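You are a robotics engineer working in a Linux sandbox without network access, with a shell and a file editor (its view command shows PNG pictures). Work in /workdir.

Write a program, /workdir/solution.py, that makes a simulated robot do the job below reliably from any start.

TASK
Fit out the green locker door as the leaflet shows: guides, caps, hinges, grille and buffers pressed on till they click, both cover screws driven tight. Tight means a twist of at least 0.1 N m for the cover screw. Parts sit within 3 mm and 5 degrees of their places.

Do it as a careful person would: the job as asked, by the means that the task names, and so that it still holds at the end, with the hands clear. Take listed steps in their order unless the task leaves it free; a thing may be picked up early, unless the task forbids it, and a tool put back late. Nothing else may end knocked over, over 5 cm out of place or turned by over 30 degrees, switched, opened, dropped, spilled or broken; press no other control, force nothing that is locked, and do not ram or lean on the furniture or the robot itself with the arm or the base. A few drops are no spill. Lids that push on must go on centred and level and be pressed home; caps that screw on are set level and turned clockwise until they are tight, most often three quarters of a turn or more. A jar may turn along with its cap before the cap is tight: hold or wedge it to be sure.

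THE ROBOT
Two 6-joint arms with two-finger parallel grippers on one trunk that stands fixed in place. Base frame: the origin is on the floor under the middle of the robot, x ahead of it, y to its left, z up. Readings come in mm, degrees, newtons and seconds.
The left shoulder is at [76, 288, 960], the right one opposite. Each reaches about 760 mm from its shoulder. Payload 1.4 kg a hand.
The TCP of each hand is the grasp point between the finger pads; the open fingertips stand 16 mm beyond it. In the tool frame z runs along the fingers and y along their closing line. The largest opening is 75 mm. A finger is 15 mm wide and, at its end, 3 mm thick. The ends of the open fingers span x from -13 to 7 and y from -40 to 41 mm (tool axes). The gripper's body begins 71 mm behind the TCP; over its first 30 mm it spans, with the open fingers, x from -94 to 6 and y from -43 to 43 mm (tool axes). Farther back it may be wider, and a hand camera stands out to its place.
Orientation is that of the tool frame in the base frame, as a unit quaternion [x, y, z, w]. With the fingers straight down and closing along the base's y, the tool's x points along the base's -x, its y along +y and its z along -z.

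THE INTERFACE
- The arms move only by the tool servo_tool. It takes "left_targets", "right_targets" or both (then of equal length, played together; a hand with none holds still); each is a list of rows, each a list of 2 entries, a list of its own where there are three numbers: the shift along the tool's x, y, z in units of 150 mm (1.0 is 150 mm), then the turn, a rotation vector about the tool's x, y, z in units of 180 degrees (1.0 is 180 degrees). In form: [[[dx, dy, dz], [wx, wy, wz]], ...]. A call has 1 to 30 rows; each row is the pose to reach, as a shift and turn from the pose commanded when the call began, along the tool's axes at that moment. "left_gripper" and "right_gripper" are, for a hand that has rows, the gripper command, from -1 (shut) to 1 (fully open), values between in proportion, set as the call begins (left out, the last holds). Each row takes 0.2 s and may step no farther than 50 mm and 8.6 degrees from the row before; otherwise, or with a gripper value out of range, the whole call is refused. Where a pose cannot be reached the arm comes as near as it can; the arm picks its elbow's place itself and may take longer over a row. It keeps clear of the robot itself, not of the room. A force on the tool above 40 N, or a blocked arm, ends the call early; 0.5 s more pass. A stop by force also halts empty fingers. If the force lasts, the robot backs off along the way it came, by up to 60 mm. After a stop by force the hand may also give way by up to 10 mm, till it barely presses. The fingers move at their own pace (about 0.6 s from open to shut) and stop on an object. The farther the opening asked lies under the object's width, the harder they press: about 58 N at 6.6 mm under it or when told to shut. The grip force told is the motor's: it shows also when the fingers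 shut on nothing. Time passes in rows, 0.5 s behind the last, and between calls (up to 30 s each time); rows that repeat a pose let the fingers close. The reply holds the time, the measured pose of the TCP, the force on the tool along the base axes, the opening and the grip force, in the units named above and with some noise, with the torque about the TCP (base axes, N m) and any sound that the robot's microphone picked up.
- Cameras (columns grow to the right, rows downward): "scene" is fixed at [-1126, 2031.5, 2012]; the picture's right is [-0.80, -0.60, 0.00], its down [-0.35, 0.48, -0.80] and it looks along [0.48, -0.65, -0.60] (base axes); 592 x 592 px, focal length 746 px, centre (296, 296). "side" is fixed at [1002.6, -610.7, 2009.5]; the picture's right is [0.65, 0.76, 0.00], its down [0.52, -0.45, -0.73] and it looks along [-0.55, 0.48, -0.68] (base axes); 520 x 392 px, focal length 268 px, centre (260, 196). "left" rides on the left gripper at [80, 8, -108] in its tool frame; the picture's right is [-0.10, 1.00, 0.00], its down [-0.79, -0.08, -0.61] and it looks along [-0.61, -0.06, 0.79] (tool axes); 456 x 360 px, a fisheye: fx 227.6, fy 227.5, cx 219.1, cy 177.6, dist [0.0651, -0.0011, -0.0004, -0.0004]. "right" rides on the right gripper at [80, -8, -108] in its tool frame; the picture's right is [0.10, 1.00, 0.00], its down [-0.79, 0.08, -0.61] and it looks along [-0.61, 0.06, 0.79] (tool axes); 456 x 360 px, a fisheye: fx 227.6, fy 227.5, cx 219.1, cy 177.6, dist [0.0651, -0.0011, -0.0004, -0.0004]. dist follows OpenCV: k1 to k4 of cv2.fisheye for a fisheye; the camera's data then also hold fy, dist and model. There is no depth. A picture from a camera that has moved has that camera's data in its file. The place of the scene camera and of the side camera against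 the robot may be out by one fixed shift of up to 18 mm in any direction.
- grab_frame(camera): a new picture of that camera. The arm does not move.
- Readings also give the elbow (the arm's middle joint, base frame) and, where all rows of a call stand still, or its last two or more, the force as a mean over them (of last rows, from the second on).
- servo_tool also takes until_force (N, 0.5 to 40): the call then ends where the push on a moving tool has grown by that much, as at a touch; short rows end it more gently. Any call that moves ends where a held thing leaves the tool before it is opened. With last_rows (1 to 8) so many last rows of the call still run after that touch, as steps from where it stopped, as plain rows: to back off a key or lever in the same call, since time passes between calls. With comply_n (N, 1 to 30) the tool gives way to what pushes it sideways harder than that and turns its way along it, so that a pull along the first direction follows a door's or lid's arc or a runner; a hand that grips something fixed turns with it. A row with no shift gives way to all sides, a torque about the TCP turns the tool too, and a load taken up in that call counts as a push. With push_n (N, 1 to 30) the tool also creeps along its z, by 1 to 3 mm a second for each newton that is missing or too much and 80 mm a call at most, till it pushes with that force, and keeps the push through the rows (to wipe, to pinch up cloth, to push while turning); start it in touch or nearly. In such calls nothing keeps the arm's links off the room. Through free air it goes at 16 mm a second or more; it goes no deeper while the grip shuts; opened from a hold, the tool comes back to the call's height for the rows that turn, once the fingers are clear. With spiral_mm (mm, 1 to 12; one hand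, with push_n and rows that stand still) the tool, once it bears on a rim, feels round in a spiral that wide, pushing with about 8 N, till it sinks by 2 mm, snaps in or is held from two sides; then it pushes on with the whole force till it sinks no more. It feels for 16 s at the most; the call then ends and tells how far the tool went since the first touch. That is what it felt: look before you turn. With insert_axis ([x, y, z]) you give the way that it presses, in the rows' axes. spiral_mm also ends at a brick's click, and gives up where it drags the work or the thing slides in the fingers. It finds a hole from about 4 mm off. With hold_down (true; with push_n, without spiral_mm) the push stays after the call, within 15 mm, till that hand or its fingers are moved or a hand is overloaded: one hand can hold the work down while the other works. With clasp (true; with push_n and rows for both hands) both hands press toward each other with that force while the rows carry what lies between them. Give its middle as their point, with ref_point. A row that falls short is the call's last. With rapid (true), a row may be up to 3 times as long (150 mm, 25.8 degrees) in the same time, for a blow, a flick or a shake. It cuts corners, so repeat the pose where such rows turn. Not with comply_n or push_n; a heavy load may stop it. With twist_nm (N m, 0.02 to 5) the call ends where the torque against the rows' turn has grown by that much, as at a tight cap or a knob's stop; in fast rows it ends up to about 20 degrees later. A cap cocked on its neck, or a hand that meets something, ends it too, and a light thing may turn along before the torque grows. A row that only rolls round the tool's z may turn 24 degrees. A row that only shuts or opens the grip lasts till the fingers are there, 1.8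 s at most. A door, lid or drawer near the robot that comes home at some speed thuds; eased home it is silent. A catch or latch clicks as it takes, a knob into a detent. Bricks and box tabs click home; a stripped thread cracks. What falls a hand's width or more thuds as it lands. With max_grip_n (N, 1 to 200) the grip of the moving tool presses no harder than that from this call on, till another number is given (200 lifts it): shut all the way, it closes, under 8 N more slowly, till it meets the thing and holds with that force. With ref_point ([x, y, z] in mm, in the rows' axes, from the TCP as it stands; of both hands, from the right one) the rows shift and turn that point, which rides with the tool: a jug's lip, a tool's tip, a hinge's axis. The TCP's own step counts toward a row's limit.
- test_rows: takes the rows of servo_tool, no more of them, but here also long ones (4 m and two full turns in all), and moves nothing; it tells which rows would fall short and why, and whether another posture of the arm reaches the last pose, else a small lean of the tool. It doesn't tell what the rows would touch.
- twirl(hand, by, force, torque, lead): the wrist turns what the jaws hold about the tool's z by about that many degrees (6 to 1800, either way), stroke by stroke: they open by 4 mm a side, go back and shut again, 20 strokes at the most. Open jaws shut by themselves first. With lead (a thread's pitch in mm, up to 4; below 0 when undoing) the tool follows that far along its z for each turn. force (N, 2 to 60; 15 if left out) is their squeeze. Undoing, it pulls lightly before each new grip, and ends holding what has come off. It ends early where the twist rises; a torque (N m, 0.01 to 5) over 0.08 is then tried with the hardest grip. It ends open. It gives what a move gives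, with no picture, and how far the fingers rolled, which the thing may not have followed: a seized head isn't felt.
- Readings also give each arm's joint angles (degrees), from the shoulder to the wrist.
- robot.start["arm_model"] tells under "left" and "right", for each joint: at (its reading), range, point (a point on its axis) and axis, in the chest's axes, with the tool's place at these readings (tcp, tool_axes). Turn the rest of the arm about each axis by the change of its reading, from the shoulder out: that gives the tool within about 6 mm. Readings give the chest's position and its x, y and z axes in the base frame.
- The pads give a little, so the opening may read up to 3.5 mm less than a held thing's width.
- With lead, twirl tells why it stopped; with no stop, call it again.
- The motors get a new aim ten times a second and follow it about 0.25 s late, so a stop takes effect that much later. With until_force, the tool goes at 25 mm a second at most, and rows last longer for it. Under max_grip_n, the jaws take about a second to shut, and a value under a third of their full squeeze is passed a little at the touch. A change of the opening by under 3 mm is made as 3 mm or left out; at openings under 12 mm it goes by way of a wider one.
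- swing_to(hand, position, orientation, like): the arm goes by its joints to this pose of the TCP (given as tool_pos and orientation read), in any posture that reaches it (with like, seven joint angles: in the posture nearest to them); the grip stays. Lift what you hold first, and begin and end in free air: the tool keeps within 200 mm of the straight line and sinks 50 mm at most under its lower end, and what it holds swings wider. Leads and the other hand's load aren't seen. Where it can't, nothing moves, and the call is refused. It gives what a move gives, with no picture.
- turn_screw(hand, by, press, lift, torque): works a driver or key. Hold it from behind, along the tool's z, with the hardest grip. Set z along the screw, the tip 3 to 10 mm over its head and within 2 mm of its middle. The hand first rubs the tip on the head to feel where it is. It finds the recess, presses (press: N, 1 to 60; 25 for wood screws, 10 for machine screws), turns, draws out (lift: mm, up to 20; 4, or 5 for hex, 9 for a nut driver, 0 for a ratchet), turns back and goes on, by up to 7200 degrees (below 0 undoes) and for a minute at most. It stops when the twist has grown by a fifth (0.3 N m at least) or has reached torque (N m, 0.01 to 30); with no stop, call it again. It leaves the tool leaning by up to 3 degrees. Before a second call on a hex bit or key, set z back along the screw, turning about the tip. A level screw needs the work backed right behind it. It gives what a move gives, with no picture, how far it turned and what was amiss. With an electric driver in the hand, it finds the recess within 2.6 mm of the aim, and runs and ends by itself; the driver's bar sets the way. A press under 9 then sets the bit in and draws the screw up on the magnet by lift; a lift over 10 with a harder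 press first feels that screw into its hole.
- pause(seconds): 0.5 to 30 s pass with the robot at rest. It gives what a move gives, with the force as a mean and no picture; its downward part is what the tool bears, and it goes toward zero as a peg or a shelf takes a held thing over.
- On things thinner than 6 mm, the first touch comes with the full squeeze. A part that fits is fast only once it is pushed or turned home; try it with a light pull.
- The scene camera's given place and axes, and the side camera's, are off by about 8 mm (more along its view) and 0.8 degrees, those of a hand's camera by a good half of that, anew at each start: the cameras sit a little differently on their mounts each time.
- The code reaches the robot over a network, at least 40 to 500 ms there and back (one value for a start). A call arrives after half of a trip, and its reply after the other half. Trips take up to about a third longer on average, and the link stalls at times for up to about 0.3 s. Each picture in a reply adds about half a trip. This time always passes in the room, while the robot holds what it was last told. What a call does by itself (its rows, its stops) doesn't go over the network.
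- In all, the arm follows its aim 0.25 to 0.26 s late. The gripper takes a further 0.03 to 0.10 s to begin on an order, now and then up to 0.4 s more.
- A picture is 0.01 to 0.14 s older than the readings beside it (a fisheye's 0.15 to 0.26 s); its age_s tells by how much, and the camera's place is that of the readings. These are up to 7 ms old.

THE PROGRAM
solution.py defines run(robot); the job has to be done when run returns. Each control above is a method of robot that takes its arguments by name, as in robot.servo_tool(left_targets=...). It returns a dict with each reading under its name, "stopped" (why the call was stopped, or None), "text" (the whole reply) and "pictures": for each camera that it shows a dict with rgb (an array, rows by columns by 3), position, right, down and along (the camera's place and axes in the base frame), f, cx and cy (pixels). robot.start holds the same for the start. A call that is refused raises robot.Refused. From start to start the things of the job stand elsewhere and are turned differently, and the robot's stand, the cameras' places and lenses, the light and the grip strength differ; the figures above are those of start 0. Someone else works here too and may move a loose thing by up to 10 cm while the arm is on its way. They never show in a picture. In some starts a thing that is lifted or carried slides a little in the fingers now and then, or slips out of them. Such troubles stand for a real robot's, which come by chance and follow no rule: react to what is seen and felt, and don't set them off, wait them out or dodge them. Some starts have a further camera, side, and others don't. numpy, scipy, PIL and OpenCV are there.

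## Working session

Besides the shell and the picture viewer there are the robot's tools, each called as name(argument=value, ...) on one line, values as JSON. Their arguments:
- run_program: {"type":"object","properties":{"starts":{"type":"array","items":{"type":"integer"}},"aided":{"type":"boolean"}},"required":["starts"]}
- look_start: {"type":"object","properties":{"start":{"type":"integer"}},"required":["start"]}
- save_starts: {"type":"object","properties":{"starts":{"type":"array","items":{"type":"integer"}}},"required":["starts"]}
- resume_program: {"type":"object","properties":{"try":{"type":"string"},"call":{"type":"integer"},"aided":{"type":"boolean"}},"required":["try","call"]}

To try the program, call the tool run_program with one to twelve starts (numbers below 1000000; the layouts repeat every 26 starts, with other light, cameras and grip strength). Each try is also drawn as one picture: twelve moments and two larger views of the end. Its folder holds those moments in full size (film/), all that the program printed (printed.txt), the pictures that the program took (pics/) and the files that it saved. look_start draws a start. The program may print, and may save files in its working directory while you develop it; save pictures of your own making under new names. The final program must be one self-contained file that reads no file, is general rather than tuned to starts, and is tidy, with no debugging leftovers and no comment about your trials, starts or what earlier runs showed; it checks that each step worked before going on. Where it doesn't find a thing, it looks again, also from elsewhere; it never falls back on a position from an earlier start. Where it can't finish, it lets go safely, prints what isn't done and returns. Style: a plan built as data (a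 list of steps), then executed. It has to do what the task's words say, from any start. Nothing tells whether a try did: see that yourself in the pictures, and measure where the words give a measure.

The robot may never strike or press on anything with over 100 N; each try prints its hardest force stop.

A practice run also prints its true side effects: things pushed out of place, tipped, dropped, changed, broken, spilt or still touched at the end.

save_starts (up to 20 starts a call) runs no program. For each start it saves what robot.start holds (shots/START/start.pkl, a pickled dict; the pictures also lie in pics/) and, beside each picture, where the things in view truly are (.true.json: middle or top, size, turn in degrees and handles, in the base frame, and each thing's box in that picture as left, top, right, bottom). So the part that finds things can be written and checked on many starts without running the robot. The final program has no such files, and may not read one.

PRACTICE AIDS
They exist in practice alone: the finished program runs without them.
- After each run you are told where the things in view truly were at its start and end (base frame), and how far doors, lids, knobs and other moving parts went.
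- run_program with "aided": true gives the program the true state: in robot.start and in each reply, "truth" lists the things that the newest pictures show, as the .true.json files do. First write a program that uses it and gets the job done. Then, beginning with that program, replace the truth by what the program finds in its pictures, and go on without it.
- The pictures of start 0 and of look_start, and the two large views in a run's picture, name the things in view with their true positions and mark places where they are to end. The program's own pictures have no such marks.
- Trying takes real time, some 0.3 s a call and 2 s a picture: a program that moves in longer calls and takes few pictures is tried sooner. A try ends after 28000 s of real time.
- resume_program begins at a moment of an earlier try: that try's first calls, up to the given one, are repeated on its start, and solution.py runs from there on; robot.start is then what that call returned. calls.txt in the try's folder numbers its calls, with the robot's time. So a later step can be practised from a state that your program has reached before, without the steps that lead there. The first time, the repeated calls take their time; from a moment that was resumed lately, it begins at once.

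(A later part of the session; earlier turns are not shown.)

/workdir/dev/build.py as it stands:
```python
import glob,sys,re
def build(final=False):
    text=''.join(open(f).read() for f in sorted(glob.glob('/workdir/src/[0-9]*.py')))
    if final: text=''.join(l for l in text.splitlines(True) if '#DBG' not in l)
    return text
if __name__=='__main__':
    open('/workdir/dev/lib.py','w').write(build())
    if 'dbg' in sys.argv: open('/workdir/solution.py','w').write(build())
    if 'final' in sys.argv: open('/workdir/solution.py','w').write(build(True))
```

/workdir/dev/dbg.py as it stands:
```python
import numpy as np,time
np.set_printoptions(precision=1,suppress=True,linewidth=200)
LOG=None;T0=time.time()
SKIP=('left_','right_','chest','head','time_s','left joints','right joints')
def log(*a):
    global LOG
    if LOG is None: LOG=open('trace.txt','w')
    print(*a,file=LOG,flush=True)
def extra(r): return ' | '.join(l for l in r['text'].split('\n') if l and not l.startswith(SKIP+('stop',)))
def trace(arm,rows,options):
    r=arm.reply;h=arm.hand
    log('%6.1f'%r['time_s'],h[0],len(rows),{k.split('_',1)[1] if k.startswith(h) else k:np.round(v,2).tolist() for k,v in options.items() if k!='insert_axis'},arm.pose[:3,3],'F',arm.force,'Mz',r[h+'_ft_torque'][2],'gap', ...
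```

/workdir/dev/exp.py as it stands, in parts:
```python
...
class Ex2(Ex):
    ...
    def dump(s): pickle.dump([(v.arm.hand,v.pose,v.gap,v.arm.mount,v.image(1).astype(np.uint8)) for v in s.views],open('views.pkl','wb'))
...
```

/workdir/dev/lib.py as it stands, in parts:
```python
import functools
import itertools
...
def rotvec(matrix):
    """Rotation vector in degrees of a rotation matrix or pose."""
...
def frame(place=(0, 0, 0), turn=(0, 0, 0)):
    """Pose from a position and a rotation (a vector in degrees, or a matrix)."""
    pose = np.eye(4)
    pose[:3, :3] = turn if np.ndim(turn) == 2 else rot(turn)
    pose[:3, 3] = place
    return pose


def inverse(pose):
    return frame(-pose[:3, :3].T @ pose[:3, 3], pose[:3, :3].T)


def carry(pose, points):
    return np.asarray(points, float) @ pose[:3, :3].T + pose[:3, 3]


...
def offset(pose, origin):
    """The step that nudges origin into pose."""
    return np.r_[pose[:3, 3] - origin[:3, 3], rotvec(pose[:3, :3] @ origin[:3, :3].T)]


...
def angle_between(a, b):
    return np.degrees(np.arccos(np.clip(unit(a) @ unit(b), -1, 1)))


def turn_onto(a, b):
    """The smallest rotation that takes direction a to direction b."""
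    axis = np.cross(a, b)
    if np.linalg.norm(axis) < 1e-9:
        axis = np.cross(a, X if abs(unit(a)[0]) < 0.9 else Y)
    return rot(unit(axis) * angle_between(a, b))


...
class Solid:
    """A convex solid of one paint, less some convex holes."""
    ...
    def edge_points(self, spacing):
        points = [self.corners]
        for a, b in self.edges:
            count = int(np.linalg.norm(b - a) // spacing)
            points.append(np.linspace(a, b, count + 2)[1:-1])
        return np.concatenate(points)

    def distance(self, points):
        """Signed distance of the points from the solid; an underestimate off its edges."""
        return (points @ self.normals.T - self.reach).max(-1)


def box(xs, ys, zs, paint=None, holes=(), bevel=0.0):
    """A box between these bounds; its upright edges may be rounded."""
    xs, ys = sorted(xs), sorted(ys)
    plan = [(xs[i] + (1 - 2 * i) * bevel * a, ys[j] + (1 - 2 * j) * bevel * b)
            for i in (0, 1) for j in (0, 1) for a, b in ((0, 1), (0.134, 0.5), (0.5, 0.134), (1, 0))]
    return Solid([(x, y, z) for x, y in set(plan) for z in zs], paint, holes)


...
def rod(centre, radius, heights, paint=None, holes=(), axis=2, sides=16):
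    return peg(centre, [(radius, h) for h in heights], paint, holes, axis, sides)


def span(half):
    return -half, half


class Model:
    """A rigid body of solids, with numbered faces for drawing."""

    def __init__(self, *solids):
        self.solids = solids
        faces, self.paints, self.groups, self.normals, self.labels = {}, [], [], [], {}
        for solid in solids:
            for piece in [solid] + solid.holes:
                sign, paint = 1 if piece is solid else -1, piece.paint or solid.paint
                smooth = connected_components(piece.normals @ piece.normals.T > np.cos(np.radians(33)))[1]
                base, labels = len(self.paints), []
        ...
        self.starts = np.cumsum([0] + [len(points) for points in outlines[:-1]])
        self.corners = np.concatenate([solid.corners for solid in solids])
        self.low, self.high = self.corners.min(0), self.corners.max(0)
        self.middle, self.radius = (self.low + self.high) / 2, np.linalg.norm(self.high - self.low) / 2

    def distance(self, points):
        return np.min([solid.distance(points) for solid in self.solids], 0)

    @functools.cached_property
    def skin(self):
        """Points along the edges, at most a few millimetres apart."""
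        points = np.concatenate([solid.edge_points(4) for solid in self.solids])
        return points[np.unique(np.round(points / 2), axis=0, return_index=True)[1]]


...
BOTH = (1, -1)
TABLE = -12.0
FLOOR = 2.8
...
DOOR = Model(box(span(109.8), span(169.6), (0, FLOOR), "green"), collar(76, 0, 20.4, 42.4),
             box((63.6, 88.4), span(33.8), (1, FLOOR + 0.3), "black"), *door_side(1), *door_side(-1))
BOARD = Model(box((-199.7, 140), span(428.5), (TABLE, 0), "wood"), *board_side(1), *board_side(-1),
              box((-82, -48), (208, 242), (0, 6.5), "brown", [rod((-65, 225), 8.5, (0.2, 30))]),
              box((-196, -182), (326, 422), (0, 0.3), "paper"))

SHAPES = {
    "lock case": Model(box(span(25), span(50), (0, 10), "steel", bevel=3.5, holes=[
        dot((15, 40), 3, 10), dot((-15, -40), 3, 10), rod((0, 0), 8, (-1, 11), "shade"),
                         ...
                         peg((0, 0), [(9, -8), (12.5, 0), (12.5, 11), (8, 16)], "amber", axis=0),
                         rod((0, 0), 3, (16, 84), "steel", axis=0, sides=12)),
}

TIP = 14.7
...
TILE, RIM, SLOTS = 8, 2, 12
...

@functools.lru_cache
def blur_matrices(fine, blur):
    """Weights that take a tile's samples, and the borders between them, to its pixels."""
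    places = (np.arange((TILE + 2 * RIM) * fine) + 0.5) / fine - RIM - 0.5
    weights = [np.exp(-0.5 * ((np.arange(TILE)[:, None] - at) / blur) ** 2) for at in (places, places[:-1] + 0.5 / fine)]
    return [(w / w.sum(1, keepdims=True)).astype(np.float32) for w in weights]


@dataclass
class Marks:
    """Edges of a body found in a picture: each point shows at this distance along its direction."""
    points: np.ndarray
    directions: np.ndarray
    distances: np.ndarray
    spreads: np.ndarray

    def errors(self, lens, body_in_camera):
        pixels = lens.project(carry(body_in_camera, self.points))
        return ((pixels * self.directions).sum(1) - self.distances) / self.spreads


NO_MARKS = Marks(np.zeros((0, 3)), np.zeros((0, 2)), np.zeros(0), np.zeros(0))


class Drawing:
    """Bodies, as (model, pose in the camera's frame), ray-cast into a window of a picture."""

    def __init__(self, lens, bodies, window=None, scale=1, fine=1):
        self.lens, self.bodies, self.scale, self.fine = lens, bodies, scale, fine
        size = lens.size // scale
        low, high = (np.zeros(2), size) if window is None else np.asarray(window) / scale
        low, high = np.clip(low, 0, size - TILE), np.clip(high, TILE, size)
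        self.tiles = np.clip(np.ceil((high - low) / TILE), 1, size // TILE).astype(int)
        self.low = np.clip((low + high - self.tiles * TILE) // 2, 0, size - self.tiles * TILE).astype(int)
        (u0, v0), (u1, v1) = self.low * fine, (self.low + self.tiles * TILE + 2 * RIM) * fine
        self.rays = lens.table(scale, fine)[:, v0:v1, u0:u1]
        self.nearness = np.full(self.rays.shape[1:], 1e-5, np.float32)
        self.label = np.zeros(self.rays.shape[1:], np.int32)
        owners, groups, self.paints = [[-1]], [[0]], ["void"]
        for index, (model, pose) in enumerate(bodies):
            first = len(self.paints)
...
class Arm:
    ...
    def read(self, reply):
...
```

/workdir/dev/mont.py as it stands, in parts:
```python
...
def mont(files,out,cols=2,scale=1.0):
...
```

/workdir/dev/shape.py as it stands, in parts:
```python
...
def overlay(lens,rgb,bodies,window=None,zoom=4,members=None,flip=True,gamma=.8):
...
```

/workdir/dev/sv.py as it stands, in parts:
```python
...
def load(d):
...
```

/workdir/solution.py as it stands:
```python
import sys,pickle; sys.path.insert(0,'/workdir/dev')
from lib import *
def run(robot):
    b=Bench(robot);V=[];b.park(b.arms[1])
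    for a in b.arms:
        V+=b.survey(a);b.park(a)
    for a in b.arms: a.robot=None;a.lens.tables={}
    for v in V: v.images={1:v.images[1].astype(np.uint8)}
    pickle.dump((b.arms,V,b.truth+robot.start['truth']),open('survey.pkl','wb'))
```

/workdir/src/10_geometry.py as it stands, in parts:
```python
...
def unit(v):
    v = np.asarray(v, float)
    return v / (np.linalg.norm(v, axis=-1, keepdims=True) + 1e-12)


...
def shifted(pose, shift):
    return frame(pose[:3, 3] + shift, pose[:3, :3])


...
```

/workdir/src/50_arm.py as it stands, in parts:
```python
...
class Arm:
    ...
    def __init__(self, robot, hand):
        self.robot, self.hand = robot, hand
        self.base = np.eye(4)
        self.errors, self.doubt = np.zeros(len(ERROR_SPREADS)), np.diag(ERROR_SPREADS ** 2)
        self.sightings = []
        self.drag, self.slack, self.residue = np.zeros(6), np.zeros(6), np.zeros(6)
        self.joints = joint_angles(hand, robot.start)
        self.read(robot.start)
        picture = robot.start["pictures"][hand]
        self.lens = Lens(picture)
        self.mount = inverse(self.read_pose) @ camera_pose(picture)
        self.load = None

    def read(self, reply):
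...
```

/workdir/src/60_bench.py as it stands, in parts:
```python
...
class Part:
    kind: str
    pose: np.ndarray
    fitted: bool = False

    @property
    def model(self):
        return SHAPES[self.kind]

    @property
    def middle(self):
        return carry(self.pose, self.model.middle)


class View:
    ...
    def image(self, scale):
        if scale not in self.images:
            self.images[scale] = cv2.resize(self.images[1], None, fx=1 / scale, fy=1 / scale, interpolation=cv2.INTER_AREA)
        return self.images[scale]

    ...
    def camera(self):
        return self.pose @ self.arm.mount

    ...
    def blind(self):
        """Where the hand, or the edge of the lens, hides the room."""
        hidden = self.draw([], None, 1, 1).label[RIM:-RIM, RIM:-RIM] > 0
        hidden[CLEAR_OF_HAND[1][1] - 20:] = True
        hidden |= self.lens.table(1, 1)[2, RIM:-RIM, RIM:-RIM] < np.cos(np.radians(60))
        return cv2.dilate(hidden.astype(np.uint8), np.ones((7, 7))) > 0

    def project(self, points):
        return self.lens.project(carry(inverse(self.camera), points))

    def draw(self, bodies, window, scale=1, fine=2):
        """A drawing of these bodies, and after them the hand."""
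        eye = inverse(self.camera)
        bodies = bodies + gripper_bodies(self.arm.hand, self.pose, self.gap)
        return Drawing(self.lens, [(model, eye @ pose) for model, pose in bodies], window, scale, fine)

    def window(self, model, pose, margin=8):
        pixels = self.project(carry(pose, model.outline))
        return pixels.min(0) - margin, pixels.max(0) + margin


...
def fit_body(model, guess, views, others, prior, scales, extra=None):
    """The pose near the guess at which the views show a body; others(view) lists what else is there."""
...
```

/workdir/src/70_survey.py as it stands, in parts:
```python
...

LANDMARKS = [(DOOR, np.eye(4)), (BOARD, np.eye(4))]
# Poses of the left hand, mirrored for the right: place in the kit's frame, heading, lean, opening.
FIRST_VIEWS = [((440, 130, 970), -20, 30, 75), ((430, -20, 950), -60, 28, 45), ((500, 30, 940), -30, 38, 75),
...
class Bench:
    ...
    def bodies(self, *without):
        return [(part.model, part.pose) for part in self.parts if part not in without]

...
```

View /workdir/v/a.png

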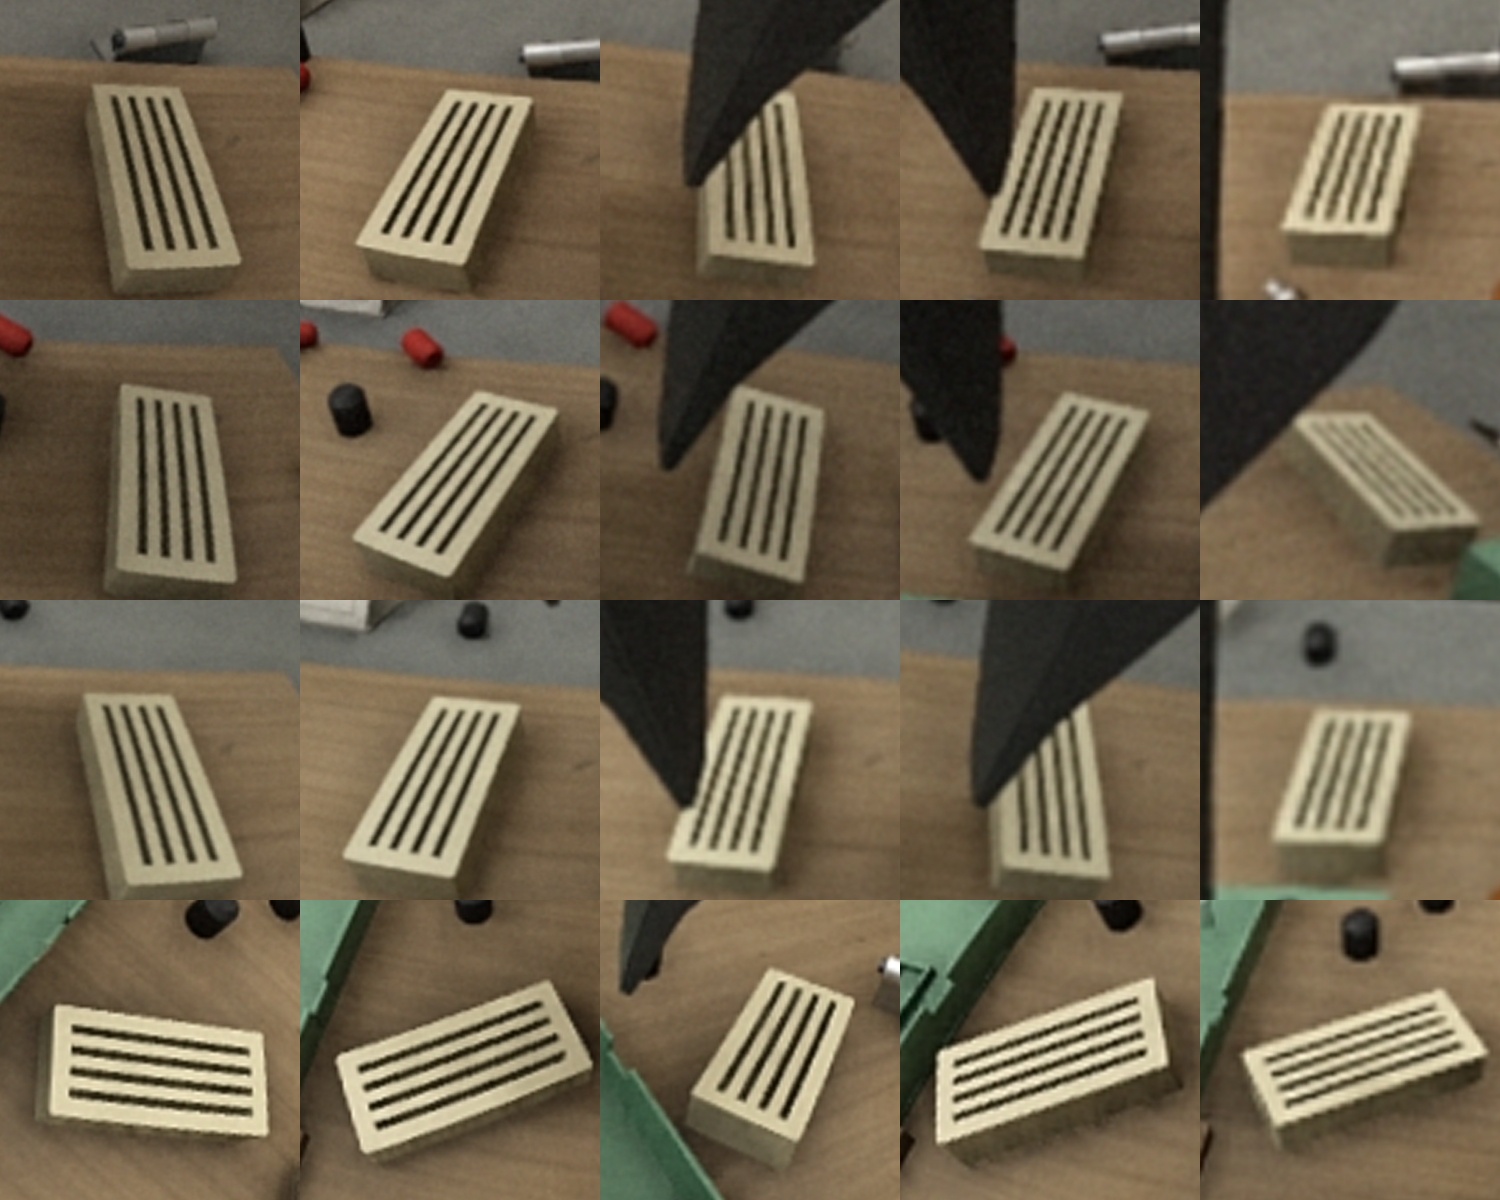

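```bash
cd /workdir; python - <<'E'
s=open('src/10_geometry.py').read()
s=s.replace('''

class Model:''','''

class Model:''')
s=s.replace('''    @functools.cached_property
    def skin(self):
        """Points along the edges, at most a few millimetres apart."""
        points = np.concatenate([solid.edge_points(4) for solid in self.solids])
        return points[np.unique(np.round(points / 2), axis=0, return_index=True)[1]]
''','''    @functools.lru_cache
    def filling(self, spacing):
        """Points that fill the body, at most this far apart."""
        filled = []
        for solid in self.solids:
            axes = [np.linspace(a + 0.2, b - 0.2, int((b - a) / spacing) + 2)
                    for a, b in zip(solid.corners.min(0), solid.corners.max(0))]
            points = np.stack(np.meshgrid(*axes), -1).reshape(-1, 3)
            filled.append(points[np.all([solid.distance(points) < 0] + [hole.distance(points) > 0 for hole in solid.holes], 0)])
        return np.concatenate(filled)


class Relief:
    """The heights of some bodies, seen from above, over a level ground."""

    def __init__(self, bodies, low, high, ground, cell=1.0):
        self.low, self.cell = np.array(low, float), cell
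        self.heights = np.full(np.ceil((high - self.low) / cell).astype(int) + 1, ground, np.float32)
        for model, pose in bodies:
            for solid in model.solids:
                self.add(solid, pose)

    def add(self, solid, pose):
        spots = (carry(pose, solid.corners)[:, :2] - self.low) / self.cell
        (i0, j0), (i1, j1) = np.clip([spots.min(0), spots.max(0) + 2], 0, self.heights.shape).astype(int)
        xs, ys = self.low[0] + np.arange(i0, i1)[:, None] * self.cell, self.low[1] + np.arange(j0, j1) * self.cell
        top, bottom = np.full((2, i1 - i0, j1 - j0), [[[np.inf]], [[-np.inf]]])
        for normal, reach in zip(solid.normals @ pose[:3, :3].T, solid.reach):
            level = (reach + normal @ pose[:3, 3] - normal[0] * xs - normal[1] * ys) / (normal[2] or 1e-9)
            top, bottom = (np.minimum(top, level), bottom) if normal[2] >= 0 else (top, np.maximum(bottom, level))
        area = self.heights[i0:i1, j0:j1]
        np.maximum(area, np.where(top > bottom, top, -np.inf), out=area)

    def grown(self, margin):
        """The same with everything wider by a margin."""
        other, size = copy.copy(self), 2 * round(margin / self.cell) + 1
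        other.heights = cv2.dilate(self.heights, cv2.getStructuringElement(cv2.MORPH_ELLIPSE, (size, size)))
        return other

    def at(self, points):
        spots = [np.clip((points[..., k] - self.low[k]) / self.cell + 0.5, 0, self.heights.shape[k] - 1).astype(np.int32) for k in (0, 1)]
        return self.heights[spots[0], spots[1]]

    def clearance(self, points):
        """How far each set of points could sink."""
        return (points[..., 2] - self.at(points)).min(-1)
''')
s=s.replace('import functools','import copy\nimport functools')
s=s.replace('''    return np.asarray(points, float) @ pose[:3, :3].T + pose[:3, 3]
''','''    """The points moved by a pose, or by each of many."""
    if pose.ndim > 2:
        return points @ pose[..., :3, :3].swapaxes(-1, -2) + pose[..., None, :3, 3]
    return np.asarray(points, float) @ pose[:3, :3].T + pose[:3, 3]
''')
s=s.replace('''        filled = []
''','''        filled = []
''')
open('src/10_geometry.py','w').write(s)
s=open('src/20_models.py').read()
s=s.replace('''
SHAPES = {''','''TABLE_TOP = Model(box((-235, 330), span(640), (TABLE - 30, TABLE), "table"))

SHAPES = {''')
s=s.replace('''                         rod((0, 0), 3, (16, 84), "steel", axis=0, sides=12)),
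''','''                         rod((0, 0), 3, (16, 84), "steel", axis=0, sides=12)),
    "leaflet": Model(Solid([(x, 210 * s, z) for s in BOTH for x, z in ((0, 0), (102, 279), (104, 279), (2, 0))], "paper")),
''')
open('src/20_models.py','w').write(s)
E
cat > src/25_kinds.py <<'E'


# ---------------------------------------------------------------- kinds of parts

ROUND = [frame(turn=Z * angle) for angle in range(0, 360, 15)]
HALF_TURN = ROUND[::12]


class Kind:
    """A kind of part: its shape, its main paint and the turns that leave it as it was."""

    def __init__(self, name, paint, symmetry=ROUND[:1]):
        self.name, self.model, self.paint, self.symmetry = name, SHAPES[name], paint, symmetry
        self.centre = self.model.filling(2.0).mean(0)

    def apart(self, a, b):
        """The least step between two poses of such a part, about its centre."""
        steps = [offset(a @ turn @ frame(self.centre), b @ frame(self.centre)) for turn in self.symmetry]
        step = min(steps, key=lambda step: np.linalg.norm(step[3:]))
        if self.symmetry is ROUND:
            step[3:] = rotvec(turn_onto(b[:3, 2], a[:3, 2]))
        return step

    @functools.cached_property
    def rests(self):
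        """The poses in which it lies still with its centre over the origin, each with the tilt that would tip it."""
        found, corners = [], self.model.corners - self.centre
        for *down, height in np.unique(np.round(ConvexHull(corners).equations, 4), axis=0) * (1, 1, 1, -1):
            pose = frame(height * Z, turn_onto(down, -Z))
            points = carry(pose, corners)
            inset = cv2.pointPolygonTest(cv2.convexHull(points[points[:, 2] < 0.1, :2].astype(np.float32)), (0, 0), True)
            found.append((pose @ frame(-self.centre), np.degrees(np.arctan2(inset, height))))
        rests = []
        for pose, steadiness in sorted(found, key=lambda rest: -rest[1]):
            if steadiness > 8 and all(angle_between(pose[2, :3], (other @ turn)[2, :3]) > 16
                                      for other, _ in rests for turn in self.symmetry):
                rests.append((pose, steadiness))
        return rests

    def headings(self, rest, step):
        """The rest turned about the upright in steps of about so many degrees, but for turns that change nothing."""
        same = sum(angle_between(rest[2, :3], (rest @ turn)[2, :3]) < 1 for turn in self.symmetry)
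        return [frame(turn=Z * angle) @ rest for angle in np.linspace(0, 360 / same, max(1, round(360 / same / step)), False)]


KINDS = {kind.name: kind for kind in (
    Kind("lock case", "steel"),
    Kind("barrel", "brass"),
    Kind("follower", "brass", HALF_TURN),
    Kind("dead bolt", "slate"),
    Kind("rod guide", "white", HALF_TURN),
    Kind("latch rod", "steel", [np.eye(4), frame(4 * Z, 180 * Y)]),
    Kind("lock cover", "green", HALF_TURN),
    Kind("cover screw", "steel", ROUND),
    Kind("grille", "cream", HALF_TURN),
    Kind("hinge", "steel"),
    Kind("stiffener", "steel", HALF_TURN),
    Kind("push cap", "rubber", ROUND),
    Kind("buffer", "red", ROUND),
    Kind("screwdriver", "amber", [frame(turn=X * angle) for angle in range(0, 360, 15)]),
)}
E
cd dev; python build.py; python - <<'E'
from lib import *
np.set_printoptions(precision=2,suppress=True)
for k in KINDS.values():
    print(k.name,k.centre,len(k.model.filling(2.0)),[(tuple((-p[2,:3]).round(2).tolist()),round(s),round(carry(p,k.centre)[2],1).item()) for p,s in k.rests])
import time;t=time.time();R=Relief([(DOOR,np.eye(4)),(BOARD,np.eye(4))],(-330,-640),(330,640),TABLE);print(time.time()-t)
E
```

```text
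lock case [0.   0.68 4.82] 7892 [((-0.0, -0.0, -1.0), 79, 4.8), ((0.0, -0.0, 1.0), 78, 5.2), ((-1.0, -0.0, -0.0), 11, 25.0), ((1.0, -0.0, -0.0), 11, 25.0)]
barrel [ 0.    4.53 13.59] 1886 [((-0.98, 0.2, -0.0), 34, 6.8), ((0.98, 0.2, -0.0), 34, 6.8), ((-0.0, -0.0, -1.0), 26, 13.6), ((-0.0, 1.0, -0.0), 16, 14.0)]
follower [-0.   -0.   12.72] 1436 [((-0.0, -0.0, -1.0), 30, 12.7), ((0.0, -0.0, 1.0), 15, 14.8)]
dead bolt [ 2.07 -0.    8.74] 1960 [((-0.0, -0.0, -1.0), 39, 8.7), ((-0.0, -1.0, -0.0), 25, 7.0), ((-0.0, 1.0, -0.0), 25, 7.0), ((-0.49, -0.0, 0.87), 23, 13.1), ((1.0, -0.0, -0.0), 11, 16.9), ((-1.0, -0.0, -0.0), 9, 21.1)]
rod guide [-0.    0.   11.18] 1468 [((-0.0, -1.0, -0.0), 52, 7.8), ((-1.0, -0.0, -0.0), 31, 13.0), ((-0.0, -0.0, -1.0), 31, 11.2), ((0.0, -0.0, 1.0), 28, 14.4)]
latch rod [-0.   82.84  2.  ] 2616 [((-0.0, -0.0, -1.0), 72, 2.0), ((1.0, 0.01, -0.0), 18, 6.1)]
lock cover [-0.    0.   26.63] 11448 [((0.0, -0.0, 1.0), 77, 6.4), ((-0.0, -0.0, -1.0), 46, 26.6), ((-1.0, -0.0, -0.0), 13, 28.0)]
cover screw [-0.   -0.   11.87] 208 [((0.0, -0.0, 1.0), 36, 6.1), ((-0.98, -0.0, -0.19), 12, 4.9), ((-0.0, -0.0, -1.0), 9, 11.9)]
grille [ 0.   -0.    7.94] 6562 [((-0.0, -0.0, -1.0), 66, 7.9), ((0.0, -0.0, 1.0), 65, 8.3), ((-1.0, -0.0, -0.0), 24, 17.8), ((-0.0, -1.0, -0.0), 11, 39.8)]
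hinge [10.7   0.   11.12] 3760 [((0.97, -0.0, -0.25), 50, 7.9), ((-0.72, -0.0, 0.69), 47, 9.3), ((-0.0, -0.0, -1.0), 25, 11.1), ((-0.0, -0.98, -0.18), 10, 27.6), ((-0.0, 0.98, -0.18), 10, 27.6)]
stiffener [-0.   -0.    4.27] 11944 [((-0.0, -0.0, -1.0), 78, 4.3), ((0.0, -0.0, 1.0), 48, 11.4), ((-0.89, -0.0, 0.46), 14, 16.6)]
push cap [ 0.   -0.    9.04] 516 [((-0.0, -0.0, -1.0), 41, 9.0), ((0.0, -0.0, 1.0), 27, 9.8), ((-1.0, -0.0, -0.0), 11, 7.9)]
buffer [ 0.    0.   11.43] 464 [((-0.0, -0.0, -1.0), 31, 11.4), ((0.0, -0.0, 1.0), 25, 10.6), ((-1.0, -0.0, -0.0), 11, 6.9)]
screwdriver [-30.84   0.     0.  ] 8335 [((-0.0, -1.0, -0.0), 11, 13.4), ((-1.0, -0.0, -0.0), 11, 52.2)]
0.013731002807617188
```

```bash
cd /workdir; python - <<'E'
s=open('src/25_kinds.py').read()
s=s.replace("if steadiness > 8 and all(angle_between(pose[2, :3], (other @ turn)[2, :3]) > 16","if steadiness > -4 and all(angle_between(pose[2, :3], (other @ turn)[2, :3]) > 30")
s=s.replace('''    Kind("screwdriver", "amber", [frame(turn=X * angle) for angle in range(0, 360, 15)]),
''','''    Kind("screwdriver", "amber", HALF_TURN[:1], tumbles=False),
    Kind("leaflet", "paper", tumbles=False),
''').replace("HALF_TURN[:1], tumbles","tumbles")
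s=s.replace("symmetry=ROUND[:1]):","symmetry=ROUND[:1], tumbles=True):")
s=s.replace("        self.centre = self.model.filling(2.0).mean(0)\n","""        self.cell = float(np.clip(self.model.radius / 20, 1.5, 4))
        self.filling = self.model.filling(0.7 * self.cell)
        self.centre, self.tumbles = self.filling.mean(0), tumbles
""")
s=s.replace('''        found, corners = [], self.model.corners - self.centre
''','''        if not self.tumbles:
            return [(frame(-self.centre * (1, 1, 0) - self.model.low[2] * Z), 90)]
        found, corners = [], self.model.corners - self.centre
''')
open('src/25_kinds.py','w').write(s)
s=open('src/10_geometry.py').read()
s=s.replace('''    @functools.lru_cache
    def filling''','''    def filling''')
open('src/10_geometry.py','w').write(s)
s=open('src/60_bench.py').read()
s=s.replace('''    kind: str
    pose: np.ndarray
    fitted: bool = False

    @property
    def model(self):
        return SHAPES[self.kind]

    @property
    def middle(self):
        return carry(self.pose, self.model.middle)
''','''    kind: Kind
    pose: np.ndarray
    score: float = 0.0
    fitted: bool = False

    @property
    def body(self):
        return self.kind.model, self.pose

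    @property
    def centre(self):
        return carry(self.pose, self.kind.centre)
''')
s=s.replace('''    def project(self, points):
        return self.lens''','''    def sees(self, points):
        u, v = np.clip(self.project(points), 0, self.lens.size - 1).astype(int).T
        return ~self.blind[v, u] & (np.minimum(np.minimum(u, v), self.lens.size[0] - 1 - u) > 0)

    def project(self, points):
        return self.lens''')
open('src/60_bench.py','w').write(s)
s=open('src/70_survey.py').read()
s=s.replace("[(part.model, part.pose) for part in self.parts","[part.body for part in self.parts")
open('src/70_survey.py','w').write(s)
E
cat > src/64_finding.py <<'E'


# ---------------------------------------------------------------- finding parts

LANDMARKS = [(DOOR, np.eye(4)), (BOARD, np.eye(4))]
FURNITURE = LANDMARKS + [(TABLE_TOP, np.eye(4))]
WORKTOP = (-330, -640), (330, 640)
GROUND = Relief(FURNITURE, *WORKTOP, TABLE)
# The tone of each paint and its spread: log of red and of blue over green, and log of brightness.
PAINTS = {name: np.array(tone, np.float32).reshape(2, 3) for name, tone in {
    "wood": (0.15, -0.18, -0.05, 0.04, 0.05, 0.25), "brown": (0.19, -0.19, -0.4, 0.05, 0.06, 0.4),
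    "green": (-0.24, -0.15, -0.05, 0.06, 0.05, 0.35), "table": (0.0, 0.0, 0.05, 0.025, 0.03, 0.25),
    "pin": (-0.15, -0.09, 0.0, 0.08, 0.07, 0.4), "paper": (0.0, -0.04, 0.2, 0.06, 0.06, 0.35),
    "steel": (0.0, 0.02, 0.35, 0.03, 0.045, 0.4), "white": (0.01, -0.02, 0.45, 0.025, 0.04, 0.3),
    "brass": (0.12, -0.55, 0.0, 0.06, 0.18, 0.4), "cream": (0.02, -0.17, 0.25, 0.03, 0.05, 0.3),
    "slate": (-0.01, 0.03, -0.65, 0.04, 0.05, 0.3), "rubber": (0.01, 0.02, -1.05, 0.05, 0.06, 0.25),
    "red": (0.85, -0.03, -0.55, 0.2, 0.08, 0.3), "amber": (0.5, -0.6, -0.4, 0.1, 0.2, 0.3),
    "black": (0.02, -0.03, -0.8, 0.08, 0.1, 0.45), "shade": (0.02, -0.02, -0.4, 0.1, 0.1, 0.5),
    "hand": (0.02, -0.03, -1.0, 0.05, 0.06, 0.3), "void": (0.0, 0.0, 0.0, 0.1, 0.1, 0.6)}.items()}
SURE = 2.0


def likelihood(tones, mean, spread):
    return -3.5 * np.log1p((((tones - mean) / spread) ** 2).sum(-1) / 4) - np.log(spread).sum(-1)


class Evidence:
    """What the colours of a view say about things that lie there besides the known bodies."""

    def __init__(self, view, bodies):
        self.view, self.bodies = view, bodies
        drawing = view.draw(bodies, None, 1, 1)
        inner = np.s_[RIM:-RIM, RIM:-RIM]
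        names, paint = np.unique(drawing.paints, return_inverse=True)
        paint, group = paint[drawing.label[inner]], drawing.group[drawing.label[inner]]
        rays = np.tensordot(view.camera[2, :3], drawing.rays[(slice(None), *inner)], 1)
        self.heights = view.camera[2, 3] + rays / drawing.nearness[inner]
        logs = np.log(view.image(1) + 12)
        tones = np.dstack([logs[..., 0] - logs[..., 1], logs[..., 2] - logs[..., 1], logs.mean(-1)])
        means, spreads = np.array([PAINTS[name] for name in names]).swapaxes(0, 1)
        plain = np.isin(names, ("wood", "green", "table"))[paint] & ~view.blind & (self.heights < FLOOR + 0.2)
        tinted = plain & (names != "table")[paint]
        if tinted.sum() > 2000:
            view.arm.cast = np.median(tones[tinted] - means[paint[tinted]], 0)
        self.tones = tones - view.arm.cast

        self.known = np.full(paint.shape, -np.inf, np.float32)
        edges = cv2.morphologyEx(group.astype(np.float32), cv2.MORPH_GRADIENT, np.ones((3, 3))) > 0
        for index in np.unique(paint):
            mine = cv2.dilate((paint == index).astype(np.uint8), np.ones((3, 3))) > 0
            self.known[mine] = np.maximum(self.known[mine], likelihood(self.tones[mine], means[index], spreads[index]))
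        for name, ground, tight in (("wood", 0, (0.03, 0.035, 0.08)), ("table", TABLE, (0.02, 0.025, 0.045)), ("green", FLOOR, (0.03, 0.03, 0.08))):
            flat = (names == name)[paint] & (np.abs(self.heights - ground) < 0.1) & ~edges & ~view.blind
            local = likelihood(self.tones[flat], self.smooth(flat, *PAINTS[name])[flat], np.array(tight, np.float32))
            self.known[flat] = np.maximum(local, self.known[flat] - 2.5)
        self.trust = np.where(edges, 0.5, 1).astype(np.float32) * ~view.blind * (names != "void")[paint]

    def smooth(self, flat, mean, spread):
        """The tone of a flat top around each pixel, with its soft shadows but without what lies on it."""
        tones, flat = self.tones[1::4, 1::4], flat[1::4, 1::4]
        local = np.broadcast_to(mean, tones.shape)
        for width, share in ((10, 1), (5, 0.6), (2.5, 0.4), (1.5, 0.25)):
            weight = flat * np.exp(-0.5 * (((tones - local) / (spread * (1, 1, share))) ** 2).sum(-1))
            sums = cv2.GaussianBlur(np.dstack([(tones - local) * weight[..., None], weight]).astype(np.float32), (0, 0), width)
            local = local + sums[..., :3] / (sums[..., 3:] + 0.03)
        return cv2.resize(local, self.tones.shape[1::-1])

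    def plan(self, paint, points):
        """The odds that this paint shows at each point of a level grid, by the pixels that its cell covers."""
        pixels = self.view.project(points).astype(np.float32)
        odds = np.clip(likelihood(self.tones, *PAINTS[paint]) - self.known, -SURE, SURE) * self.trust
        odds[(odds < 0) & (self.heights > points[..., 2].max() + 8)] *= 0.3
        area = np.abs(np.linalg.det(np.stack(np.gradient(pixels, axis=(0, 1)), -1)))
        return cv2.remap(odds, pixels, None, cv2.INTER_LINEAR) * area

    def score(self, model, pose):
        """How much better the view is explained with this body in it."""
        drawing = self.view.draw([(model, pose)] + self.bodies, self.view.window(model, pose, 2), 1, 1)
        label = drawing.label[RIM:-RIM, RIM:-RIM]
        rows, cols = np.nonzero(drawing.owner[label] == 0)
        if not len(rows):
            return 0.0, 0.0
        label, where = label[rows, cols], (rows + drawing.low[1], cols + drawing.low[0])
        tones, trust = self.tones[where], self.trust[where]
        mean, spread = np.array([PAINTS[paint] for paint in drawing.paints]).swapaxes(0, 1)[:, label]
        faces = np.unique(drawing.group[label], return_inverse=True)[1]
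        weight = trust * np.exp(np.minimum(likelihood(tones, mean, spread), 3) - 3) + 1e-3
        shade = (np.bincount(faces, weight * (tones[:, 2] - mean[:, 2])) / (np.bincount(faces, weight) + 1))[faces]
        even = likelihood(tones, mean + shade[:, None] * Z, spread * (1, 1, 0.35)) - 0.5 * (shade / spread[:, 2]) ** 2
        odds = np.logaddexp(even - 0.7, likelihood(tones, mean, spread) - 1) - self.known[where]
        return (2 * SURE * np.tanh(odds / (2 * SURE))) @ trust, trust.sum()


def level_grid(low, high, cell, height):
    grid = np.moveaxis(np.mgrid[low[0]:high[0]:cell, low[1]:high[1]:cell], 0, -1)
    return np.dstack([grid, np.broadcast_to(height, grid.shape[:2])])


def likely_spots(kind, evidence, count, low=WORKTOP[0], high=WORKTOP[1]):
    """The places at which the views show most of the kind's paint."""
    cell, spots = 3.0, []
    grid = level_grid(low, high, cell, 0)
    grid[..., 2] = np.minimum(GROUND.at(grid), FLOOR) + min(10, kind.centre[2])
    total = sum(each.plan(kind.paint, grid) / np.sqrt(each.view.camera[2, 3] / 200) for each in evidence)
    total = cv2.GaussianBlur(np.maximum(total, -20), (0, 0), np.clip(kind.model.radius / 4, 3, 9) / cell)
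    while len(spots) < count and total.max() > 0:
        spots.append(grid[np.unravel_index(total.argmax(), total.shape)] * (1, 1, 0))
        total[np.linalg.norm((grid - spots[-1])[..., :2], axis=-1) < max(18, kind.model.radius * 0.9)] = 0
    return spots


def best_views(evidence, points, count):
    """The views that show the points largest, from different sides if they can."""
    middle, chosen = points.mean(0), []
    worth = {each: each.view.sees(points).mean() / np.linalg.norm(each.view.camera[:3, 3] - middle) ** 2 for each in evidence}
    while len(chosen) < count and max(worth.values()) > 0:
        chosen.append(max(worth, key=worth.get))
        for each in worth:
            apart = angle_between(each.view.camera[:3, 3] - middle, chosen[-1].view.camera[:3, 3] - middle)
            worth[each] *= (each is not chosen[-1]) * min(1, 0.4 + apart / 40)
    return chosen


def laid(kind, pose, spot):
    """The pose shifted so that the part lies on the furniture with its centre over the spot."""
    pose = shifted(pose, (spot - carry(pose, kind.centre)) * (1, 1, 0))
    return shifted(pose, -Z * GROUND.clearance(carry(pose, kind.filling)))


def outlines(kind, evidence, poses, spot, reach):
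    """For each pose, the shift within reach at which the part's outline best covers its paint, and how well."""
    cell, level = kind.cell, min(FLOOR, GROUND.at(spot))
    half, slide = int(kind.model.radius * 1.15 / cell) + int(25 / cell), int(reach / cell)
    grid = level_grid(spot - (half + slide) * cell, spot + (half + slide + 0.5) * cell, cell, level)
    plans = np.dstack([each.plan(kind.paint, grid) for each in evidence])
    eyes = np.array([each.view.camera[:3, 3] for each in evidence])[:, None]
    found = []
    for pose in poses:
        points = carry(pose, kind.filling)
        points = points[points[:, 2] < 60]
        cast = eyes[..., :2] + (points[:, :2] - eyes[..., :2]) * (eyes[..., 2:] - level) / np.maximum(eyes[..., 2:] - points[:, 2:], 20)
        cells = np.clip((cast - spot[:2]) / cell + half + 0.5, 0, 2 * half).astype(int)
        low, high = cells.min((0, 1)), cells.max((0, 1)) + 1
        outline = np.zeros((*(high - low), len(eyes)), np.float32)
        outline[cells[..., 0] - low[0], cells[..., 1] - low[1], np.arange(len(eyes))[:, None]] = 1
        scores = cv2.matchTemplate(plans[low[0]:high[0] + 2 * slide, low[1]:high[1] + 2 * slide], outline, cv2.TM_CCORR)
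        shift = (np.array(np.unravel_index(scores.argmax(), scores.shape)) - slide) * cell
        found.append((scores.max(), shifted(pose, (*shift, 0))))
    return sorted(found, key=lambda each: -each[0])


def rough_poses(kind, evidence, spot, count):
    """The most promising poses of a part near a spot."""
    step, radius = np.degrees(2.6 * kind.cell / kind.model.radius), kind.model.radius
    level = min(FLOOR, GROUND.at(spot))
    poses = [shifted(pose, spot + level * Z) for rest, _ in kind.rests for pose in kind.headings(rest, step * 1.5)]
    found = outlines(kind, evidence, poses, spot, max(14, radius * 0.9))
    spot = carry(found[0][1], kind.centre) * (1, 1, 0)
    poses = [pose for rest, _ in kind.rests for pose in kind.headings(rest, step)]
    if radius > 40:
        poses = [pose for pose in poses if any(np.linalg.norm(kind.apart(pose, other)[3:]) < 2 * step for _, other in found[:12])]
    around = np.array([X, Y, -X, -Y])
    slope = (GROUND.at(spot + around * radius * 0.8) > TABLE + 1) @ around
    if slope.any() and kind.tumbles:
        leans = (20, 40) if radius < 30 else (np.degrees(6 / radius), np.degrees(13 / radius))
        poses += [frame(turn=np.cross(unit(slope), Z) * lean) @ pose for lean in leans for pose in poses]
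    chosen = []
    for _, pose in outlines(kind, evidence, [laid(kind, pose, spot) for pose in poses], spot, 10):
        if len(chosen) < count and all(np.linalg.norm(kind.apart(pose, other)[3:]) > max(25, 2 * step) for other in chosen):
            chosen.append(pose)
    return chosen


def refined(kind, pose, evidence, scales=(2, 2, 2, 1, 1)):
    """The part near this pose that fits the views, with its score."""
    turn = min(12, 300 / kind.model.radius)
    pose, _ = fit_body(kind.model, pose, [each.view for each in evidence], lambda view: evidence[0].bodies,
                       np.array([6, 6, 4, turn, turn, turn]), scales)
    return Part(kind, pose, sum(each.score(kind.model, pose)[0] for each in evidence))


def find_near(kind, evidence, spot):
    """The best account of a part of this kind near the spot, or None."""
    radius = kind.model.radius
    evidence = best_views(evidence, spot + np.array([X, Y, -X, -Y, 0 * Z]) * min(radius, 80) * 0.6 + min(FLOOR, GROUND.at(spot)) * Z, 4)
    if not evidence:
        return None
    parts = [refined(kind, pose, evidence) for pose in rough_poses(kind, evidence, spot, 4)]
    return max(parts, key=lambda part: part.score)
E
python - <<'E'
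s=open('/workdir/src/70_survey.py').read()
s=s.replace("LANDMARKS = [(DOOR, np.eye(4)), (BOARD, np.eye(4))]\n","")
open('/workdir/src/70_survey.py','w').write(s)
s=open('/workdir/src/50_arm.py').read()
s=s.replace("        self.load = None\n","        self.cast = np.array([0, -0.06, 4.8], np.float32)\n        self.load = None\n")
open('/workdir/src/50_arm.py','w').write(s)
E
cd dev; python build.py; python - <<'E'
from sv import *
from mont import mont
import time
A,V,T=load('45')
for a in A: a.cast=np.array([0,-.06,4.8],np.float32)
t=time.time();E=[Evidence(v,FURNITURE) for v in V];print(time.time()-t)
ims=[]
for k in (10,13,25,28):
    e=E[k];ims.append(e.view.images[1][:260,:,::-1].astype(np.uint8)[::-1,::-1])
    for ps in (('steel','white','brass'),('slate','rubber','cream')):
        o=np.dstack([np.clip(likelihood(e.tones,*PAINTS[p])-e.known,-SURE,SURE)*e.trust for p in ps]);ims.append((o[:260]*60+128).astype(np.uint8)[::-1,::-1])
mont(ims,'../v/a.png',3,1)
E
```

```text
2.355559825897217
```

View /workdir/v/a.png

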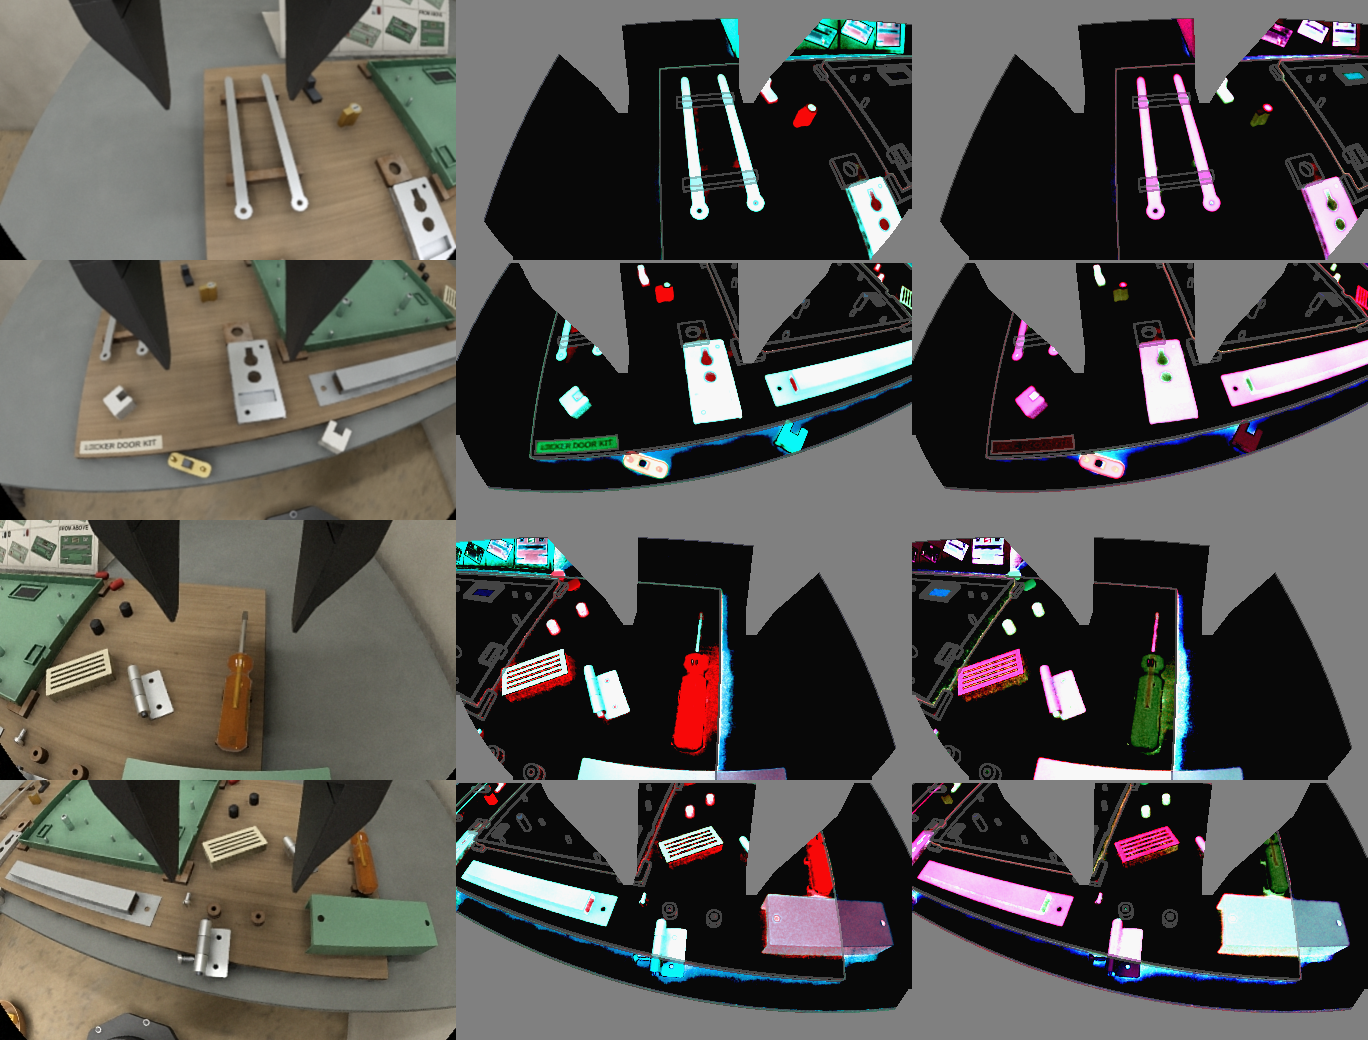

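```bash
cd /workdir; python - <<'E'
s=open('src/64_finding.py').read()
s=s.replace('''            local = likelihood(self.tones[flat], self.smooth(flat, *PAINTS[name])[flat], np.array(tight, np.float32))
            self.known[flat] = np.maximum(local, self.known[flat] - 2.5)
''','''            lighter = (self.tones - self.smooth(flat, *PAINTS[name]))[flat]
            self.known[flat] = np.maximum(likelihood(lighter, 0, np.array(tight)), self.known[flat] - np.where(lighter[:, 2] > 0, 2.5, 1))
''')
s=s.replace("self.known = np.full(paint.shape, -np.inf, np.float32)","self.known = np.full(paint.shape, ANYTHING, np.float32)")
s=s.replace("self.known[flat] = np.maximum(likelihood(lighter, 0, np.array(tight)), self.known[flat] - np.where(lighter[:, 2] > 0, 2.5, 1))","shaded = np.maximum(self.known[flat] - np.where(lighter[:, 2] > 0, 2.5, 1), ANYTHING)\n            self.known[flat] = np.maximum(likelihood(lighter, 0, np.array(tight)), shaded)")
s=s.replace("SURE = 2.0","SURE, ANYTHING = 2.0, 2.0")
s+='''

def overlap(a, b):
    """The share of the smaller of two parts that lies within the other."""
    small, large = sorted((a, b), key=lambda part: part.kind.model.radius)
    return np.mean(large.kind.model.distance(carry(inverse(large.pose) @ small.pose, small.kind.filling[::5])) < 1)


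def find_parts(views, names, known):
    """As many of the named parts as the views show besides the known ones, large kinds first."""
    found, names = [], list(names)
    for least, again in ((40, 0), (12, 0), (12, 1), (0, 0), (0, 2)):
        wanted = [name for name in dict.fromkeys(names) if KINDS[name].model.radius > least]
        if not wanted:
            continue
        evidence = [Evidence(view, FURNITURE + [part.body for part in known + found]) for view in views]
        offers = [find_near(KINDS[name], evidence, spot) for name in wanted
                  for spot in likely_spots(KINDS[name], evidence, names.count(name) + 2 + 2 * again)]
        offers = sorted((part for part in offers if part and part.merit > 0.25), key=lambda part: -part.score * part.merit)
        log("offers", least, *["%s %d %.2f %s" % (p.kind.name[-6:], p.score, p.merit, p.centre.round()) for p in offers], sep=" | ")  #DBG
        for part in offers:
            if part.kind.name in names and all(overlap(part, other) < 0.15 for other in found):
                found.append(part)
                names.remove(part.kind.name)
    return found
'''
s=s.replace('''    return Part(kind, pose, sum(each.score(kind.model, pose)[0] for each in evidence))''','''    score, pixels = np.sum([each.score(kind.model, pose) for each in evidence], 0)
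    return Part(kind, pose, score, score / (pixels + 20) / SURE)''')
open('src/64_finding.py','w').write(s)
s=open('src/60_bench.py').read()
s=s.replace("    score: float = 0.0\n","    score: float = 0.0\n    merit: float = 0.0\n")
open('src/60_bench.py','w').write(s)
E
cd dev; python build.py; cat >> sv.py <<'E'
NAMES=['leaflet','screwdriver','lock case','barrel','follower','dead bolt','lock cover','grille','stiffener']+2*['rod guide','latch rod','cover screw','hinge','push cap','buffer']
from shape import overlay
def sheet(V,parts,out,n=2,size=150):
    from mont import mont
    ims=[]
    for p in parts:
        if p.kind.name in('leaflet',): continue
        W=sorted([v for v in V if v.sees(p.centre[None])[0]],key=lambda v:np.linalg.norm(v.camera[:3,3]-p.centre))[:n]
        for v in W:
            eye=inverse(v.camera);c=v.project(p.centre);h=max(16,p.kind.model.radius*1.2*228/np.linalg.norm(v.camera[:3,3]-p.centre))
            im=overlay(v.lens,v.image(1),[(m,eye@T) for m,T in [p.body]+FURNITURE],(c-h,c+h),max(1,int(round(size/2/h))),[0],gamma=1)
            ims.append(cv2.resize(im,(size,size)))
        ims+=[np.zeros((size,size,3),np.uint8)]*(n-len(W))
    mont(ims,out,10,1)
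E
cat > fp.py <<'E'
from sv import *
import sys,time,os
for s in sys.argv[1:]:
    A,V,T=load(s)
    for a in A: a.cast=np.array([0,-.06,4.8],np.float32)
    dbg.LOG=open(f'/tmp/fp{s}.log','w')
    t=time.time();P=find_parts(V,NAMES,[]);dt=time.time()-t
    pickle.dump([(p.kind.name,p.pose,p.score,p.merit) for p in P],open(f'/tmp/fp{s}.pkl','wb'))
    miss=list(NAMES);[miss.remove(p.kind.name) for p in P]
    msg=[]
    for t in T:
        c=[p for p in P if p.kind.name.split()[-1] in t[0].split()[-1]]
        if not c: continue
        p=min(c,key=lambda p:np.linalg.norm(p.centre-t[1]));m=carry(p.pose,p.kind.model.middle)
        d=np.linalg.norm(m-t[1]);tilt=angle_between(p.pose[:3,2],Z)
        if d>4 or abs(tilt-t[3])>12: msg.append('%s true %s tilt %d got %s tilt %d m%.2f'%(p.kind.name,t[1],t[3],m.round(),tilt,p.merit))
    print(s,'%.0fs'%dt,'missing',miss,'minmerit %.2f'%min(p.merit for p in P),*msg,sep=' | ',flush=True)
    sheet(V,P,f'../v/fp{s}.png')
E
export OMP_NUM_THREADS=1 OPENBLAS_NUM_THREADS=1; python fp.py 45; cut -c1-1500 /tmp/fp45.log
```

```text
Traceback (most recent call last):
  File "/workdir/dev/fp.py", line 7, in <module>
    t=time.time();P=find_parts(V,NAMES,[]);dt=time.time()-t
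                    ~~~~~~~~~~^^^^^^^^^^^^
  File "/workdir/dev/lib.py", line 1222, in find_parts
    log("offers", least, *["%s %d %.2f %s" % (p.kind.name[-6:], p.score, p.merit, p.centre.round()) for p in offers], sep=" | ")  #DBG
    ~~~^^^^^^^^^^^^^^^^^^^^^^^^^^^^^^^^^^^^^^^^^^^^^^^^^^^^^^^^^^^^^^^^^^^^^^^^^^^^^^^^^^^^^^^^^^^^^^^^^^^^^^^^^^^^^^^^^^^^^^^^^
TypeError: log() got an unexpected keyword argument 'sep'
```

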